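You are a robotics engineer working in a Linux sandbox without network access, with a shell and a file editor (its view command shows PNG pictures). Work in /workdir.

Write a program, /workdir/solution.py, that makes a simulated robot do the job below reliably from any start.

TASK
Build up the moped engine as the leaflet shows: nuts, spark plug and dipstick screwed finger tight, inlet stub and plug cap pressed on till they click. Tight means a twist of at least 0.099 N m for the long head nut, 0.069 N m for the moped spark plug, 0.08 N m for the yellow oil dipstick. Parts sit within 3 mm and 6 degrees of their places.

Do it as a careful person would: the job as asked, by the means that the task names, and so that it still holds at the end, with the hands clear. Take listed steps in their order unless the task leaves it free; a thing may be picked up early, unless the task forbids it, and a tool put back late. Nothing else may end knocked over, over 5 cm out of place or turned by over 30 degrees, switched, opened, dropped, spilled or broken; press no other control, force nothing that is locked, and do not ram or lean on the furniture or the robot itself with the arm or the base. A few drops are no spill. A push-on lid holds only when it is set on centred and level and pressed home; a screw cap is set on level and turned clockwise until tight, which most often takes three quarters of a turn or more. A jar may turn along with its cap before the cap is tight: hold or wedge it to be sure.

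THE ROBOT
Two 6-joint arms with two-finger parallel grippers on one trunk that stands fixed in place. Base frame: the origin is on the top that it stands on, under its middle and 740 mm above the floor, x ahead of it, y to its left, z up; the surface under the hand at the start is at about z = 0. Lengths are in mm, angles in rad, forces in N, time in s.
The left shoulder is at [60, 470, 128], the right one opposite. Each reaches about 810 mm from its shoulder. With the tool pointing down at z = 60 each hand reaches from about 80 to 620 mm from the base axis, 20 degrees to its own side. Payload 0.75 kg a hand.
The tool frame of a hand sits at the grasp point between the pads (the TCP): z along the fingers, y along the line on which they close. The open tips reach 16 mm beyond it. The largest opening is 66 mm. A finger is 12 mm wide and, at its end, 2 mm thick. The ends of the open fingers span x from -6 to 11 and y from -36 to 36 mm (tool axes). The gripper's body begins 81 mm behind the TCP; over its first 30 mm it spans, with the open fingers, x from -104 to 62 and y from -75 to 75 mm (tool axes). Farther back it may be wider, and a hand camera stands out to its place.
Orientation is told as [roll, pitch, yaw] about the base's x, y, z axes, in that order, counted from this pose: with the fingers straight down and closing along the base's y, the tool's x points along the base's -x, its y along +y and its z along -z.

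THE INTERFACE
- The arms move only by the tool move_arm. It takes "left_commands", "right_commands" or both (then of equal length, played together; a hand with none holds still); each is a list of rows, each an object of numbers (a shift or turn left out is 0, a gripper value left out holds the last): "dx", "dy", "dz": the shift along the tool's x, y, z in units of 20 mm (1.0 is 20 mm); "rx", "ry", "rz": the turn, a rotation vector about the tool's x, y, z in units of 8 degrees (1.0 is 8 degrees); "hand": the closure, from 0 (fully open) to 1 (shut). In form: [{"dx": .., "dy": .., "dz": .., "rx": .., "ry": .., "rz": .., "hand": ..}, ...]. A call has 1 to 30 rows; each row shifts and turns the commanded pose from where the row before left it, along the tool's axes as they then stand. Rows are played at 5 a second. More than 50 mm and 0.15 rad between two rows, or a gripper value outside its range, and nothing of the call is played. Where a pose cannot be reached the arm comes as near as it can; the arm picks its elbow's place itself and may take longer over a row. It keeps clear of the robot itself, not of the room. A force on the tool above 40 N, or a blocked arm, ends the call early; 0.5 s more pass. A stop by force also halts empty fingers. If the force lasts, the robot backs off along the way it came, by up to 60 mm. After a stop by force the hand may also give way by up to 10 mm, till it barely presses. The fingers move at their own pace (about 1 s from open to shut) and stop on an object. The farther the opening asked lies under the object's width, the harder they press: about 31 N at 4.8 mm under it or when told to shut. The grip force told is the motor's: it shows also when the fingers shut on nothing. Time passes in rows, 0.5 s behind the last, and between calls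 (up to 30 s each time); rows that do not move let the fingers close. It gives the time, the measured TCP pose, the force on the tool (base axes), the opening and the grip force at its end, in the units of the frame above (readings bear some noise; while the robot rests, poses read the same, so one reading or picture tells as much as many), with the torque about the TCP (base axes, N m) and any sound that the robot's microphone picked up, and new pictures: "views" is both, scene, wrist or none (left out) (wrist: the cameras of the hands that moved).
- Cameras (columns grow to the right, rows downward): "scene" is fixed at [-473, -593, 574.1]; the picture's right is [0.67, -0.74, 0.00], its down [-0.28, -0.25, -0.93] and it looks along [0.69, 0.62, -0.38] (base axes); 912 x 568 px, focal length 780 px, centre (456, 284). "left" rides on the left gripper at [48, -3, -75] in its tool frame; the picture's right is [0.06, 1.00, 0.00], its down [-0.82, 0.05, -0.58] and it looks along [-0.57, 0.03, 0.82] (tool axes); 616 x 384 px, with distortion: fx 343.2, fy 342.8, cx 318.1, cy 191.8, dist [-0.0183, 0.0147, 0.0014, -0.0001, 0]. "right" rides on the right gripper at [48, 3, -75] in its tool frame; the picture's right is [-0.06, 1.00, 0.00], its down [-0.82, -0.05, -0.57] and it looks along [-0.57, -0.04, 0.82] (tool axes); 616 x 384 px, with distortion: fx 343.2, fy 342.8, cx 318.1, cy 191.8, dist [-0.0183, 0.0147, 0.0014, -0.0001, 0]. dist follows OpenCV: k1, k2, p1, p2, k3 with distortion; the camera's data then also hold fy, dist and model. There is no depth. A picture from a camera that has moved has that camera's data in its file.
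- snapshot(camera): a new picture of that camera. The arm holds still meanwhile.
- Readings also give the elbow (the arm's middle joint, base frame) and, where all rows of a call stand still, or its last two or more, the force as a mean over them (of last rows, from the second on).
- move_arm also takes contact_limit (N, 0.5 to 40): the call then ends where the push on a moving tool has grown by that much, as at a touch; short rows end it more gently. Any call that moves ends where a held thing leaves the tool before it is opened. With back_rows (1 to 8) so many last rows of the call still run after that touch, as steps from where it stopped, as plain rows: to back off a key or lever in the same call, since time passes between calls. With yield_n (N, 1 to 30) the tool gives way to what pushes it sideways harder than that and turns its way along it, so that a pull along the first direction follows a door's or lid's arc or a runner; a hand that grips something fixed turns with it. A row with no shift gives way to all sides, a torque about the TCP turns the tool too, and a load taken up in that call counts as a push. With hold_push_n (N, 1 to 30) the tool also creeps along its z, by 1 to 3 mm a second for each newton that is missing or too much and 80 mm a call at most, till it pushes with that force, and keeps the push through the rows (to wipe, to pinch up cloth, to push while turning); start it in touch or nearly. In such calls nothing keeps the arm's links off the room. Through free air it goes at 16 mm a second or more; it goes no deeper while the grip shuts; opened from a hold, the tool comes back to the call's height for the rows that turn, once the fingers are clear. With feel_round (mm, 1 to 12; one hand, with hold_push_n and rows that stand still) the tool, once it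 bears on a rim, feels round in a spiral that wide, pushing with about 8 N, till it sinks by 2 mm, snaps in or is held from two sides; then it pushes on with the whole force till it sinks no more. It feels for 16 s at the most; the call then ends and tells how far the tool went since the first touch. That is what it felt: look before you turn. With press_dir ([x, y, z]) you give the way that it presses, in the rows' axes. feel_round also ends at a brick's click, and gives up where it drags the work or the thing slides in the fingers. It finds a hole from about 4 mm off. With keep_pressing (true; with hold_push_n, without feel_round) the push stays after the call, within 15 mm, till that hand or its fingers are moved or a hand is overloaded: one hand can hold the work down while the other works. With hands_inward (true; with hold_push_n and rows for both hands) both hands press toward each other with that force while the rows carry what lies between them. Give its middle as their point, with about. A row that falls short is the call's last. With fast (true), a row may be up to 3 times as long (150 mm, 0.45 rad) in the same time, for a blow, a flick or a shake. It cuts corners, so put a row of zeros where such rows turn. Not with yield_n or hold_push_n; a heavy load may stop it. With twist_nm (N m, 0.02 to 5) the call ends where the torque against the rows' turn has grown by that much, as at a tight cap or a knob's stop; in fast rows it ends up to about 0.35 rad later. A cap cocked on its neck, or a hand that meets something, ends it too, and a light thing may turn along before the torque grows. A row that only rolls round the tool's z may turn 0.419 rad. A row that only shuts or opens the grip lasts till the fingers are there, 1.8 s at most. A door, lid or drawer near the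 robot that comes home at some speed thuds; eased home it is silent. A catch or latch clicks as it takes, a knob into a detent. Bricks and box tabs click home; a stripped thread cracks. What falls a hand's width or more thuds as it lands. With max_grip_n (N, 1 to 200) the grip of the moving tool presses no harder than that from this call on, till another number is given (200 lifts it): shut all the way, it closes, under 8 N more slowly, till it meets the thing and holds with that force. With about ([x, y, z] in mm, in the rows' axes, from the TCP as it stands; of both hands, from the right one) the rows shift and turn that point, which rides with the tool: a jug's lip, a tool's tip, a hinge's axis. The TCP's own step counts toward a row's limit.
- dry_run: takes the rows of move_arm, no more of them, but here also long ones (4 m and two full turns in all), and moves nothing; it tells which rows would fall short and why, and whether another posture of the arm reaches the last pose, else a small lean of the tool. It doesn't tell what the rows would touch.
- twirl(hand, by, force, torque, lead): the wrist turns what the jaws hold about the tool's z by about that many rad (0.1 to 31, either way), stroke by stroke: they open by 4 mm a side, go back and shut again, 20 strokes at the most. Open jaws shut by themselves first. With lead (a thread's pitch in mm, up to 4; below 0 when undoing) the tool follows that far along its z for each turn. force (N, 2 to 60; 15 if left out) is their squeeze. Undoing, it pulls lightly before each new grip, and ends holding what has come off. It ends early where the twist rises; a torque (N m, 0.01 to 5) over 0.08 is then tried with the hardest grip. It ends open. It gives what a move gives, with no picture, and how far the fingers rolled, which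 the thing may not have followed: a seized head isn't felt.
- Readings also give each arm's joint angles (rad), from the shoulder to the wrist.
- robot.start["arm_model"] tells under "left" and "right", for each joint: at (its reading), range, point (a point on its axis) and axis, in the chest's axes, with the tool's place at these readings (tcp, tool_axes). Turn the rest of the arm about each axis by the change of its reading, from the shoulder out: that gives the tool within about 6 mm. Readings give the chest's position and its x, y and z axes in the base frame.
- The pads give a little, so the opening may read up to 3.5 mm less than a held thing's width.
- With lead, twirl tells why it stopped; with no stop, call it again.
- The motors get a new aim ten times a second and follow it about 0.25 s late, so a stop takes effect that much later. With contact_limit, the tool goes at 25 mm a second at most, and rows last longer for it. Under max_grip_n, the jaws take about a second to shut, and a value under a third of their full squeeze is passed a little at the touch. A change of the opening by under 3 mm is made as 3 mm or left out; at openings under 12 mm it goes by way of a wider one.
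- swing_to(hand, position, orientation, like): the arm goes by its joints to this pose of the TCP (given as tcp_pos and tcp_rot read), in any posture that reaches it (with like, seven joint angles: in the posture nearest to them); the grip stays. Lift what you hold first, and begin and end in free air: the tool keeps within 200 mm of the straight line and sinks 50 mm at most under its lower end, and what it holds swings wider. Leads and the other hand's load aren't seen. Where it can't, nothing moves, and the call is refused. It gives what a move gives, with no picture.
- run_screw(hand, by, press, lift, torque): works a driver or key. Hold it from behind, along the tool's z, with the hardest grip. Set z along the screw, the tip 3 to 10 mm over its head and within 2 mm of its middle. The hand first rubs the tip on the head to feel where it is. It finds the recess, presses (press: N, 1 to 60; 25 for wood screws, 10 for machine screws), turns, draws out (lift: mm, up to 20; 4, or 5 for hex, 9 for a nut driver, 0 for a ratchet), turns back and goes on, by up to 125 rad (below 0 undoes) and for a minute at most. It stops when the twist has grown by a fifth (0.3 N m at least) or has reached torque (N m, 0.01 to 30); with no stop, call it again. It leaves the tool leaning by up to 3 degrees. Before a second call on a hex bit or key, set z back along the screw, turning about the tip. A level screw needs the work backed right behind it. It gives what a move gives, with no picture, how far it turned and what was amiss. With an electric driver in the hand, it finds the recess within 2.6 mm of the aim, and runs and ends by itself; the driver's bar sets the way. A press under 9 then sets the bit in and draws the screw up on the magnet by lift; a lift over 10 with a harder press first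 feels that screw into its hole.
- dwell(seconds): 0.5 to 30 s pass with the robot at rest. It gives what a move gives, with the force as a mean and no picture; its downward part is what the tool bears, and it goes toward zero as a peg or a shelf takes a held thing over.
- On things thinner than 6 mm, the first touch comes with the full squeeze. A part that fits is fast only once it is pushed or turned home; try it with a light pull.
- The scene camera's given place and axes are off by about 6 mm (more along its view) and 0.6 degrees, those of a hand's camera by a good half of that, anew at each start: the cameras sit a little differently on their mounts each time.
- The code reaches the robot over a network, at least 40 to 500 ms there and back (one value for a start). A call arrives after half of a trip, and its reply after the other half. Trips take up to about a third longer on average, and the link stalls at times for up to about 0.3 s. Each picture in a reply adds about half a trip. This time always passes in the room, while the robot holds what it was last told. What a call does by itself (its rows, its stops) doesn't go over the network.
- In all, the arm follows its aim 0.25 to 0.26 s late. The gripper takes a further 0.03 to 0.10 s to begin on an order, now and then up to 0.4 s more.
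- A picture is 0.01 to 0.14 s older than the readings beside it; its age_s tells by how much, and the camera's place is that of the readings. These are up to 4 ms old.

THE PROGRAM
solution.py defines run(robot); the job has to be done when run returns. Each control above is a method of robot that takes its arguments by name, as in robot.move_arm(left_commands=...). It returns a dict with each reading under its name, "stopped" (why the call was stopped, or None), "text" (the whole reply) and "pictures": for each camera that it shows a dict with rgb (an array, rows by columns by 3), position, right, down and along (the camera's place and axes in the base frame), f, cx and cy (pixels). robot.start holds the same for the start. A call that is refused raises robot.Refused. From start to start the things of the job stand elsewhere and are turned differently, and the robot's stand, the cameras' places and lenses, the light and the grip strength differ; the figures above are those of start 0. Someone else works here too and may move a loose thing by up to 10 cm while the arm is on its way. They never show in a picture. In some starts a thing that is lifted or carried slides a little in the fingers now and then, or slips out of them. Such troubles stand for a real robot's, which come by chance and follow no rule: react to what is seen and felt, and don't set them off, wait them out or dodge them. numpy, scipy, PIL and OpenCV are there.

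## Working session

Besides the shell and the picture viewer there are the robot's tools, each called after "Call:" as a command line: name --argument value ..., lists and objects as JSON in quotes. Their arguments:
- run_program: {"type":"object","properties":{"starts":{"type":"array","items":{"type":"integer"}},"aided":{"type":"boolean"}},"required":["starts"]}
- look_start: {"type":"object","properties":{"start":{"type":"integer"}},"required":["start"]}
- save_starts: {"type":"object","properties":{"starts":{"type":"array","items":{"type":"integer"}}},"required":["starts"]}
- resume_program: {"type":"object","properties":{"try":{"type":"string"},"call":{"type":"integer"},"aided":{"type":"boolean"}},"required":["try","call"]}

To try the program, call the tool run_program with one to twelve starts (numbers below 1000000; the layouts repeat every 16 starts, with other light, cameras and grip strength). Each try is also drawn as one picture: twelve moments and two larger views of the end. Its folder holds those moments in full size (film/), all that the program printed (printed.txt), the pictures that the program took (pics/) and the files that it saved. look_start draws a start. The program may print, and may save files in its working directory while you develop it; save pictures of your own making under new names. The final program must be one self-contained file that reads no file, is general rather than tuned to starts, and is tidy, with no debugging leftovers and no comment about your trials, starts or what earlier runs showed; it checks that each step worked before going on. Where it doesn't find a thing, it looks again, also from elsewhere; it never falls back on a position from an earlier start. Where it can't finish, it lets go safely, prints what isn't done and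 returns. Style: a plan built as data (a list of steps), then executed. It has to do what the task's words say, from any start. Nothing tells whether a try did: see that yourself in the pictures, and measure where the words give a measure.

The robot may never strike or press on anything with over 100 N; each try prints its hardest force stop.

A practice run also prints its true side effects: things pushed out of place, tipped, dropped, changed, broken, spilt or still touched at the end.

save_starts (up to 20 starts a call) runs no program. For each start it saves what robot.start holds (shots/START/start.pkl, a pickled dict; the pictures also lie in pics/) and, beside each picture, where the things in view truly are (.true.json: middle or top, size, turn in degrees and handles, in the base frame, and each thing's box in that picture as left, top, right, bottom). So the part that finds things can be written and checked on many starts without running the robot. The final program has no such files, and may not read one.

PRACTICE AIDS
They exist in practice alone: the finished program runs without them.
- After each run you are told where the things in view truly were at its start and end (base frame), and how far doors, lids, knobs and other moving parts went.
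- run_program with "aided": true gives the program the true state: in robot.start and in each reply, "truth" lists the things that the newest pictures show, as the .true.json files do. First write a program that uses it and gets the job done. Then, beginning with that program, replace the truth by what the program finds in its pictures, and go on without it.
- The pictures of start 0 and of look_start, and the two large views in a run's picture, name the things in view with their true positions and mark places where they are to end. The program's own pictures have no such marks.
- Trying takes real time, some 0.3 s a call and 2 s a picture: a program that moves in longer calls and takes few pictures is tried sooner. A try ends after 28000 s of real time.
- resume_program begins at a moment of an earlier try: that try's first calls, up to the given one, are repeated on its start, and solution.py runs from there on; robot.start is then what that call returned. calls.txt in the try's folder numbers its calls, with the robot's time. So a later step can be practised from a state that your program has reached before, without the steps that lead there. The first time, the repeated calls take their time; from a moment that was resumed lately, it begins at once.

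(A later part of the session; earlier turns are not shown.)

Call:
run_program --starts '[8,9,10,12,13,14,15,0]'

```text
start 8: the program ran to its end; ended at 3109 s after 1577 calls; force stops 0; side effects: none; picture: runs/037_start8/film.png
truly, at the start (base frame, mm): green base gasket middle [232.0, 424.0, 25.0], turned -71.0 degrees; cylinder barrel middle [209.0, 246.0, 35.0], turned 122.0 degrees; copper head gasket middle [336.0, 459.0, 25.0], turned -71.0 degrees; cylinder head middle [367.0, 277.0, 18.0], turned -96.0 degrees; thick head washer middle [225.0, -152.0, 22.0], turned -90.0 degrees; thick head washer middle [225.0, -192.0, 22.0], turned -90.0 degrees; thick head washer middle [225.0, -232.0, 22.0], turned -90.0 degrees; thick head washer middle [225.0, -272.0, 22.0], turned -90.0 degrees; reed valve block middle [387.0, 41.0, 23.0], turned -62.0 degrees; long head nut middle [405.0, -15.0, 7.0], turned -118.0 degrees; long head nut middle [263.0, -234.0, 19.0], turned -100.0 degrees; long head nut middle [44.0, -222.0, 7.0], turned 144.0 degrees; long head nut middle [456.0, -385.0, 7.0], turned 36.0 degrees; black inlet stub middle [170.0, -207.0, 16.0], turned 175.0 degrees; yellow oil dipstick middle [393.0, -65.0, 14.0], turned -172.0 degrees; moped spark plug middle [381.0, -240.0, 64.0], turned -90.0 degrees
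truly, at the end (base frame, mm): cylinder barrel middle [295.0, 115.0, 137.0], turned -90.0 degrees; cylinder head middle [295.0, 104.0, 191.0], turned -90.0 degrees; thick head washer middle [323.0, 77.0, 196.0], turned -95.0 degrees; thick head washer middle [323.0, 133.0, 196.0], turned -136.0 degrees; thick head washer middle [267.0, 77.0, 196.0], turned -96.0 degrees; reed valve block middle [295.0, 21.0, 89.0], turned -90.0 degrees; long head nut middle [323.0, 77.0, 211.0], turned -74.0 degrees; long head nut middle [323.0, 133.0, 211.0], turned -14.0 degrees; long head nut middle [267.0, 133.0, 211.0], turned 1.0 degrees; long head nut middle [267.0, 77.0, 211.0], turned -18.0 degrees; black inlet stub middle [295.0, 21.0, 112.0], turned -165.0 degrees; yellow oil dipstick middle [295.0, -41.0, 100.0], turned 72.0 degrees; moped spark plug middle [295.0, 104.0, 211.0], turned -45.0 degrees; red plug cap middle [295.0, 104.0, 246.0], turned -81.0 degrees; jet needle middle [375.0, -433.0, 44.0], turned -90.0 degrees; brass float middle [302.0, -445.0, 38.0], turned -90.0 degrees
block@87 stub@134 dipstick@260 [284] Trouble: the green base gasket does not go in.
gasket@327 barrel@361 [381] Trouble: the copper head gasket does not go in.
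gasket@424 head@453 washer@515 [561] Trouble: the washer sits askew in the fingers.
[599] Trouble: the washer sits askew in the fingers.
[641] Trouble: the washer does not go in.
washer@695 washer@753 [800] Trouble: the washer sits askew in the fingers.
washer@849 nut@973 nut@1106 nut@1225 nut@1347 plug@1508 cap@1575 ALL DONE

start 9: the program ran to its end; ended at 2385 s after 1146 calls; force stops 0; side effects: none; picture: runs/037_start9/film.png
truly, at the start (base frame, mm): green base gasket middle [304.0, 525.0, 25.0], turned -97.0 degrees; cylinder barrel middle [70.0, 163.0, 35.0], turned -14.0 degrees; copper head gasket middle [414.0, 512.0, 25.0], turned -97.0 degrees; cylinder head middle [324.0, 382.0, 18.0], turned -100.0 degrees; thick head washer middle [225.0, -52.0, 22.0], turned -90.0 degrees; thick head washer middle [225.0, -92.0, 22.0], turned -90.0 degrees; thick head washer middle [225.0, -132.0, 22.0], turned -90.0 degrees; thick head washer middle [225.0, -172.0, 22.0], turned -90.0 degrees; reed valve block middle [190.0, 92.0, 19.0], turned 172.0 degrees; long head nut middle [329.0, -42.0, 19.0], turned 51.0 degrees; long head nut middle [101.0, -134.0, 7.0], turned 19.0 degrees; long head nut middle [343.0, 7.0, 7.0], turned -86.0 degrees; long head nut middle [382.0, -16.0, 12.0], turned 96.0 degrees; black inlet stub middle [167.0, -62.0, 16.0], turned 127.0 degrees; yellow oil dipstick middle [464.0, -193.0, 14.0], turned 39.0 degrees; moped spark plug middle [381.0, -140.0, 64.0], turned -90.0 degrees
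truly, at the end (base frame, mm): cylinder barrel middle [295.0, 215.0, 137.0], turned -90.0 degrees; cylinder head middle [296.0, 205.0, 191.0], turned -90.0 degrees; thick head washer middle [323.0, 233.0, 197.0], turned 112.0 degrees; thick head washer middle [267.0, 233.0, 197.0], turned -92.0 degrees; thick head washer middle [267.0, 177.0, 197.0], turned -94.0 degrees; reed valve block middle [295.0, 121.0, 89.0], turned 90.0 degrees; long head nut middle [125.0, -9.0, 7.0], turned -173.0 degrees; long head nut middle [323.0, 177.0, 211.0], turned 2.0 degrees; long head nut middle [343.0, 7.0, 7.0], turned -86.0 degrees; long head nut middle [382.0, -16.0, 12.0], turned 96.0 degrees; black inlet stub middle [295.0, 121.0, 112.0], turned 116.0 degrees; yellow oil dipstick middle [295.0, 59.0, 100.0], turned -61.0 degrees; moped spark plug middle [381.0, -140.0, 64.0], turned -90.0 degrees; red plug cap middle [193.0, 43.0, 10.0], turned -20.0 degrees; jet needle middle [375.0, -333.0, 44.0], turned -90.0 degrees; float chamber lid middle [237.0, -392.0, 32.0], turned -90.0 degrees
block@74 stub@126 dipstick@244 gasket@271 barrel@301 gasket@331 head@358 washer@398 washer@454 washer@514 washer@559 nut@682 [786] Trouble: the head nut is not to be found.
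[873] Trouble: the head nut is not where it was.
[951] Trouble: the head nut is not to be found.
[1029] Trouble: the head nut is not to be found.
[1108] Trouble: the head nut is not to be found.
[1129] Trouble: the head nut is not where it was.
[1144] Trouble: the fingers missed the head nut.
GAVE UP the head nut could not be mounted

start 10: the program ran to its end; ended at 1129 s after 419 calls; force stops 0; side effects: w reed on the floor; picture: runs/037_start10/film.png
truly, at the start (base frame, mm): green base gasket middle [323.0, 455.0, 25.0], turned -99.0 degrees; cylinder barrel middle [125.0, 165.0, 35.0], turned 146.0 degrees; copper head gasket middle [432.0, 438.0, 25.0], turned -99.0 degrees; cylinder head middle [279.0, 267.0, 18.0], turned -110.0 degrees; thick head washer middle [225.0, -152.0, 22.0], turned -90.0 degrees; thick head washer middle [225.0, -192.0, 22.0], turned -90.0 degrees; thick head washer middle [225.0, -232.0, 22.0], turned -90.0 degrees; thick head washer middle [225.0, -272.0, 22.0], turned -90.0 degrees; reed valve block middle [455.0, -338.0, 23.0], turned -53.0 degrees; long head nut middle [147.0, -6.0, 7.0], turned 144.0 degrees; long head nut middle [303.0, -122.0, 14.0], turned 93.0 degrees; long head nut middle [399.0, -98.0, 7.0], turned 46.0 degrees; long head nut middle [48.0, -68.0, 7.0], turned 2.0 degrees; black inlet stub middle [163.0, -85.0, 16.0], turned -145.0 degrees; yellow oil dipstick middle [326.0, -293.0, 26.0], turned 46.0 degrees; moped spark plug middle [381.0, -240.0, 64.0], turned -90.0 degrees
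truly, at the end (base frame, mm): green base gasket middle [323.0, 455.0, 25.0], turned -99.0 degrees; cylinder barrel middle [125.0, 165.0, 35.0], turned 146.0 degrees; copper head gasket middle [432.0, 438.0, 25.0], turned -99.0 degrees; cylinder head middle [279.0, 267.0, 18.0], turned -110.0 degrees; thick head washer middle [225.0, -152.0, 22.0], turned -90.0 degrees; thick head washer middle [225.0, -192.0, 22.0], turned -90.0 degrees; thick head washer middle [225.0, -232.0, 22.0], turned -90.0 degrees; thick head washer middle [225.0, -272.0, 22.0], turned -90.0 degrees; long head nut middle [147.0, -6.0, 7.0], turned 144.0 degrees; long head nut middle [303.0, -122.0, 14.0], turned 93.0 degrees; long head nut middle [399.0, -98.0, 7.0], turned 46.0 degrees; long head nut middle [48.0, -68.0, 7.0], turned 2.0 degrees; black inlet stub middle [163.0, -85.0, 16.0], turned -145.0 degrees; yellow oil dipstick middle [326.0, -293.0, 26.0], turned 46.0 degrees; moped spark plug middle [381.0, -240.0, 64.0], turned -90.0 degrees; red plug cap middle [399.0, -51.0, 10.0], turned 70.0 degrees
[56] Trouble: the reed block sits askew in the fingers.
[83] Trouble: the reed block slipped out of the fingers.
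[145] Trouble: the reed block is not to be found.
[214] Trouble: the reed block is not to be found.
[281] Trouble: the reed block is not to be found.
[349] Trouble: the reed block is not to be found.
[417] Trouble: the reed block is not to be found.
GAVE UP the reed block could not be mounted

start 12: the program ran to its end; ended at 716 s after 308 calls; force stops 0; side effects: none; picture: runs/037_start12/film.png
truly, at the start (base frame, mm): green base gasket middle [222.0, 535.0, 25.0], turned -75.0 degrees; cylinder barrel middle [129.0, 268.0, 35.0], turned -124.0 degrees; copper head gasket middle [328.0, 562.0, 25.0], turned -75.0 degrees; cylinder head middle [305.0, 384.0, 18.0], turned -73.0 degrees; thick head washer middle [219.0, -45.0, 22.0], turned -90.0 degrees; thick head washer middle [219.0, -85.0, 22.0], turned -90.0 degrees; thick head washer middle [219.0, -125.0, 22.0], turned -90.0 degrees; thick head washer middle [219.0, -165.0, 22.0], turned -90.0 degrees; reed valve block middle [366.0, 3.0, 14.0], turned 84.0 degrees; long head nut middle [378.0, 259.0, 12.0], turned 0.0 degrees; long head nut middle [440.0, -173.0, 7.0], turned 106.0 degrees; long head nut middle [326.0, -127.0, 19.0], turned 149.0 degrees; long head nut middle [397.0, 206.0, 7.0], turned -58.0 degrees; black inlet stub middle [308.0, 11.0, 20.0], turned 100.0 degrees; yellow oil dipstick middle [134.0, -97.0, 14.0], turned -137.0 degrees; moped spark plug middle [375.0, -132.0, 64.0], turned -90.0 degrees
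truly, at the end (base frame, mm): green base gasket middle [222.0, 535.0, 25.0], turned -75.0 degrees; cylinder barrel middle [129.0, 268.0, 35.0], turned -124.0 degrees; copper head gasket middle [328.0, 562.0, 25.0], turned -75.0 degrees; cylinder head middle [305.0, 384.0, 18.0], turned -73.0 degrees; thick head washer middle [218.0, -46.0, 22.0], turned -90.0 degrees; thick head washer middle [218.0, -86.0, 22.0], turned -90.0 degrees; thick head washer middle [218.0, -126.0, 22.0], turned -90.0 degrees; thick head washer middle [219.0, -166.0, 22.0], turned -90.0 degrees; reed valve block middle [295.0, 121.0, 89.0], turned -90.0 degrees; long head nut middle [378.0, 259.0, 12.0], turned 0.0 degrees; long head nut middle [440.0, -173.0, 7.0], turned 106.0 degrees; long head nut middle [325.0, -129.0, 19.0], turned 150.0 degrees; long head nut middle [117.0, 86.0, 7.0], turned -30.0 degrees; black inlet stub middle [308.0, 11.0, 20.0], turned 100.0 degrees; yellow oil dipstick middle [134.0, -97.0, 14.0], turned -137.0 degrees; moped spark plug middle [374.0, -133.0, 64.0], turned -90.0 degrees
[107] Trouble: the reed block does not sit on its seat.
[140] Trouble: the reed block does not sit on its seat.
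[173] Trouble: the reed block does not sit on its seat.
[206] Trouble: the reed block does not sit on its seat.
[239] Trouble: the reed block does not sit on its seat.
[273] Trouble: the reed block does not sit on its seat.
[306] Trouble: the reed block does not sit on its seat.
GAVE UP the reed block could not be mounted

start 13: the program ran to its end; ended at 1604 s after 747 calls; force stops 0; side effects: none; picture: runs/037_start13/film.png
truly, at the start (base frame, mm): green base gasket middle [220.0, 435.0, 25.0], turned -90.0 degrees; cylinder barrel middle [110.0, 302.0, 35.0], turned -118.0 degrees; copper head gasket middle [330.0, 436.0, 25.0], turned -90.0 degrees; cylinder head middle [258.0, 276.0, 18.0], turned 20.0 degrees; thick head washer middle [225.0, -152.0, 22.0], turned -90.0 degrees; thick head washer middle [225.0, -192.0, 22.0], turned -90.0 degrees; thick head washer middle [225.0, -232.0, 22.0], turned -90.0 degrees; thick head washer middle [225.0, -272.0, 22.0], turned -90.0 degrees; reed valve block middle [135.0, -54.0, 23.0], turned -178.0 degrees; long head nut middle [112.0, 133.0, 7.0], turned -11.0 degrees; long head nut middle [191.0, -105.0, 7.0], turned 4.0 degrees; long head nut middle [306.0, -164.0, 19.0], turned 19.0 degrees; long head nut middle [59.0, -97.0, 7.0], turned 129.0 degrees; black inlet stub middle [315.0, -102.0, 16.0], turned 131.0 degrees; yellow oil dipstick middle [212.0, -329.0, 26.0], turned 133.0 degrees; moped spark plug middle [381.0, -240.0, 64.0], turned -90.0 degrees
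truly, at the end (base frame, mm): cylinder barrel middle [295.0, 115.0, 137.0], turned -90.0 degrees; copper head gasket middle [315.0, 339.0, 22.0], turned -93.0 degrees; cylinder head middle [258.0, 276.0, 18.0], turned 20.0 degrees; thick head washer middle [225.0, -152.0, 22.0], turned -90.0 degrees; thick head washer middle [225.0, -192.0, 22.0], turned -90.0 degrees; thick head washer middle [225.0, -232.0, 22.0], turned -90.0 degrees; thick head washer middle [225.0, -272.0, 22.0], turned -90.0 degrees; reed valve block middle [295.0, 21.0, 89.0], turned -90.0 degrees; long head nut middle [112.0, 133.0, 7.0], turned -11.0 degrees; long head nut middle [191.0, -105.0, 7.0], turned 4.0 degrees; long head nut middle [306.0, -164.0, 19.0], turned 12.0 degrees; long head nut middle [59.0, -97.0, 7.0], turned 129.0 degrees; black inlet stub middle [295.0, 21.0, 112.0], turned -46.0 degrees; yellow oil dipstick middle [295.0, -41.0, 100.0], turned 57.0 degrees; moped spark plug middle [381.0, -240.0, 64.0], turned -90.0 degrees; red plug cap middle [449.0, -233.0, 10.0], turned -164.0 degrees
[45] Trouble: the reed block slipped out of the fingers.
block@101 stub@148 [163] Trouble: the dipstick slipped out of the fingers.
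[213] Trouble: the fingers missed the dipstick.
[226] Trouble: the fingers missed the dipstick.
dipstick@345 gasket@376 barrel@406 [421] Trouble: the copper head gasket slipped out of the fingers.
[473] Trouble: the copper head gasket is not to be found.
[526] Trouble: the copper head gasket is not to be found.
[579] Trouble: the copper head gasket is not to be found.
[632] Trouble: the copper head gasket is not to be found.
[692] Trouble: the copper head gasket is not to be found.
[745] Trouble: the copper head gasket is not to be found.
GAVE UP the copper head gasket could not be mounted

start 14: the program ran to its end; ended at 791 s after 310 calls; force stops 0; side effects: none; picture: runs/037_start14/film.png
truly, at the start (base frame, mm): green base gasket middle [257.0, 549.0, 25.0], turned -95.0 degrees; cylinder barrel middle [96.0, 252.0, 35.0], turned -79.0 degrees; copper head gasket middle [367.0, 540.0, 25.0], turned -95.0 degrees; cylinder head middle [261.0, 375.0, 18.0], turned -2.0 degrees; thick head washer middle [196.0, -26.0, 22.0], turned -88.0 degrees; thick head washer middle [198.0, -65.0, 22.0], turned -88.0 degrees; thick head washer middle [199.0, -105.0, 22.0], turned -88.0 degrees; thick head washer middle [201.0, -145.0, 22.0], turned -88.0 degrees; reed valve block middle [299.0, -241.0, 23.0], turned 93.0 degrees; long head nut middle [232.0, -127.0, 19.0], turned 92.0 degrees; long head nut middle [143.0, 88.0, 7.0], turned -26.0 degrees; long head nut middle [355.0, 130.0, 15.0], turned 54.0 degrees; long head nut middle [110.0, -280.0, 7.0], turned -41.0 degrees; black inlet stub middle [292.0, -67.0, 28.0], turned -52.0 degrees; yellow oil dipstick middle [360.0, 26.0, 22.0], turned -12.0 degrees; moped spark plug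 middle [356.0, -108.0, 64.0], turned -88.0 degrees
truly, at the end (base frame, mm): green base gasket middle [257.0, 549.0, 25.0], turned -95.0 degrees; cylinder barrel middle [96.0, 252.0, 35.0], turned -79.0 degrees; copper head gasket middle [367.0, 540.0, 25.0], turned -95.0 degrees; cylinder head middle [261.0, 375.0, 18.0], turned -2.0 degrees; thick head washer middle [196.0, -26.0, 22.0], turned -88.0 degrees; thick head washer middle [198.0, -65.0, 22.0], turned -88.0 degrees; thick head washer middle [199.0, -105.0, 22.0], turned -88.0 degrees; thick head washer middle [201.0, -145.0, 22.0], turned -88.0 degrees; reed valve block middle [295.0, 121.0, 89.0], turned -90.0 degrees; long head nut middle [232.0, -127.0, 19.0], turned 92.0 degrees; long head nut middle [104.0, -94.0, 7.0], turned 175.0 degrees; long head nut middle [110.0, -280.0, 7.0], turned -41.0 degrees; black inlet stub middle [292.0, -67.0, 28.0], turned -52.0 degrees; moped spark plug middle [356.0, -108.0, 64.0], turned -88.0 degrees; red plug cap middle [411.0, -63.0, 9.0], turned -47.0 degrees; jet needle middle [375.0, -333.0, 44.0], turned -90.0 degrees
[109] Trouble: the reed block does not sit on its seat.
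[143] Trouble: the reed block does not sit on its seat.
[176] Trouble: the reed block does not sit on its seat.
[209] Trouble: the reed block does not sit on its seat.
[242] Trouble: the reed block does not sit on its seat.
[275] Trouble: the reed block does not sit on its seat.
[308] Trouble: the reed block does not sit on its seat.
GAVE UP the reed block could not be mounted

start 15: the program ran to its end; ended at 1472 s after 595 calls; force stops 0; side effects: none; picture: runs/037_start15/film.png
truly, at the start (base frame, mm): green base gasket middle [294.0, 490.0, 25.0], turned -104.0 degrees; cylinder barrel middle [212.0, 313.0, 35.0], turned 114.0 degrees; copper head gasket middle [401.0, 463.0, 25.0], turned -104.0 degrees; cylinder head middle [363.0, 325.0, 18.0], turned -93.0 degrees; thick head washer middle [225.0, -102.0, 22.0], turned -90.0 degrees; thick head washer middle [225.0, -142.0, 22.0], turned -90.0 degrees; thick head washer middle [225.0, -182.0, 22.0], turned -90.0 degrees; reed valve block middle [448.0, -265.0, 23.0], turned 170.0 degrees; long head nut middle [122.0, -29.0, 7.0], turned 168.0 degrees; long head nut middle [156.0, -91.0, 7.0], turned 47.0 degrees; long head nut middle [160.0, 70.0, 7.0], turned -144.0 degrees; long head nut middle [158.0, -372.0, 7.0], turned -102.0 degrees; black inlet stub middle [274.0, -249.0, 28.0], turned -73.0 degrees; yellow oil dipstick middle [358.0, -26.0, 22.0], turned -93.0 degrees; moped spark plug middle [381.0, -190.0, 64.0], turned -90.0 degrees; red plug cap middle [168.0, -266.0, 10.0], turned 170.0 degrees
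truly, at the end (base frame, mm): cylinder barrel middle [295.0, 165.0, 137.0], turned -90.0 degrees; cylinder head middle [295.0, 155.0, 191.0], turned -90.0 degrees; thick head washer middle [225.0, -142.0, 22.0], turned -90.0 degrees; thick head washer middle [190.0, 148.0, 2.0], turned -67.0 degrees; reed valve block middle [295.0, 71.0, 89.0], turned 89.0 degrees; long head nut middle [122.0, -29.0, 7.0], turned 168.0 degrees; long head nut middle [156.0, -91.0, 7.0], turned 47.0 degrees; long head nut middle [160.0, 70.0, 7.0], turned -144.0 degrees; long head nut middle [158.0, -372.0, 7.0], turned -102.0 degrees; black inlet stub middle [295.0, 71.0, 112.0], turned -132.0 degrees; yellow oil dipstick middle [295.0, 9.0, 100.0], turned 139.0 degrees; moped spark plug middle [381.0, -190.0, 64.0], turned -90.0 degrees; red plug cap middle [168.0, -266.0, 10.0], turned 170.0 degrees; jet needle middle [375.0, -383.0, 44.0], turned -90.0 degrees; brass float middle [302.0, -395.0, 38.0], turned -90.0 degrees; float chamber lid middle [237.0, -442.0, 32.0], turned -90.0 degrees
block@68 [133] Trouble: the inlet stub does not sit on its seat.
[151] Trouble: the inlet stub does not sit on its seat.
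stub@168 dipstick@280 gasket@310 barrel@342 gasket@369 head@397 washer@462 [516] Trouble: the washer sits askew in the fingers.
[542] Trouble: the washer slipped out of the fingers.
[567] Trouble: the washer does not sit on its seat.
[572] Trouble: no hand can get at the washer.
[577] Trouble: no hand can get at the washer.
[582] Trouble: no hand can get at the washer.
[587] Trouble: no hand can get at the washer.
[592] Trouble: no hand can get at the washer.
GAVE UP the washer could not be mounted

start 0: the program ran to its end; ended at 468 s after 291 calls; force stops 0; side effects: w inlet is still touched; picture: runs/037_start0/film.png
truly, at the start (base frame, mm): green base gasket middle [313.0, 459.0, 25.0], turned -90.0 degrees; cylinder barrel middle [176.0, 232.0, 35.0], turned 179.0 degrees; copper head gasket middle [423.0, 459.0, 25.0], turned -90.0 degrees; cylinder head middle [344.0, 324.0, 18.0], turned -95.0 degrees; thick head washer middle [210.0, -96.0, 22.0], turned -91.0 degrees; thick head washer middle [210.0, -136.0, 22.0], turned -91.0 degrees; thick head washer middle [209.0, -176.0, 22.0], turned -91.0 degrees; thick head washer middle [208.0, -216.0, 22.0], turned -91.0 degrees; reed valve block middle [401.0, 47.0, 23.0], turned -178.0 degrees; long head nut middle [306.0, -243.0, 19.0], turned 69.0 degrees; long head nut middle [353.0, -60.0, 7.0], turned 41.0 degrees; long head nut middle [251.0, -60.0, 12.0], turned 89.0 degrees; long head nut middle [98.0, -100.0, 7.0], turned 29.0 degrees; black inlet stub middle [269.0, -316.0, 21.0], turned 55.0 degrees; yellow oil dipstick middle [473.0, -250.0, 14.0], turned -34.0 degrees; moped spark plug middle [365.0, -186.0, 64.0], turned -91.0 degrees
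truly, at the end (base frame, mm): green base gasket middle [313.0, 459.0, 25.0], turned -90.0 degrees; cylinder barrel middle [176.0, 232.0, 35.0], turned 179.0 degrees; copper head gasket middle [423.0, 459.0, 25.0], turned -90.0 degrees; cylinder head middle [344.0, 324.0, 18.0], turned -95.0 degrees; thick head washer middle [210.0, -96.0, 22.0], turned -91.0 degrees; thick head washer middle [210.0, -136.0, 22.0], turned -91.0 degrees; thick head washer middle [209.0, -176.0, 22.0], turned -91.0 degrees; thick head washer middle [208.0, -216.0, 22.0], turned -91.0 degrees; reed valve block middle [295.0, 71.0, 89.0], turned -90.0 degrees; long head nut middle [306.0, -243.0, 19.0], turned 69.0 degrees; long head nut middle [141.0, 34.0, 7.0], turned -19.0 degrees; long head nut middle [251.0, -60.0, 12.0], turned 89.0 degrees; long head nut middle [98.0, -100.0, 7.0], turned 29.0 degrees; black inlet stub middle [294.0, 71.0, 131.0], turned -153.0 degrees; yellow oil dipstick middle [473.0, -250.0, 14.0], turned -34.0 degrees; moped spark plug middle [365.0, -186.0, 64.0], turned -91.0 degrees
block@87 [151] Trouble: the right hand finds no clear way.
[161] Trouble: the right hand finds no clear way.
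[171] Trouble: the right hand finds no clear way.
[181] Trouble: the right hand finds no clear way.
[191] Trouble: the right hand finds no clear way.
[201] Trouble: the right hand finds no clear way.
[211] Trouble: the right hand finds no clear way.
[221] Trouble: the right hand finds no clear way.
[231] Trouble: the right hand finds no clear way.
[241] Trouble: the right hand finds no clear way.
[251] Trouble: the right hand finds no clear way.
[261] Trouble: the right hand finds no clear way.
[271] Trouble: the right hand finds no clear way.
[281] Trouble: the right hand finds no clear way.
GAVE UP the inlet stub could not be mounted
[281] Trouble: there is no room to put a part down.
[291] Trouble: the right hand finds no clear way.
```

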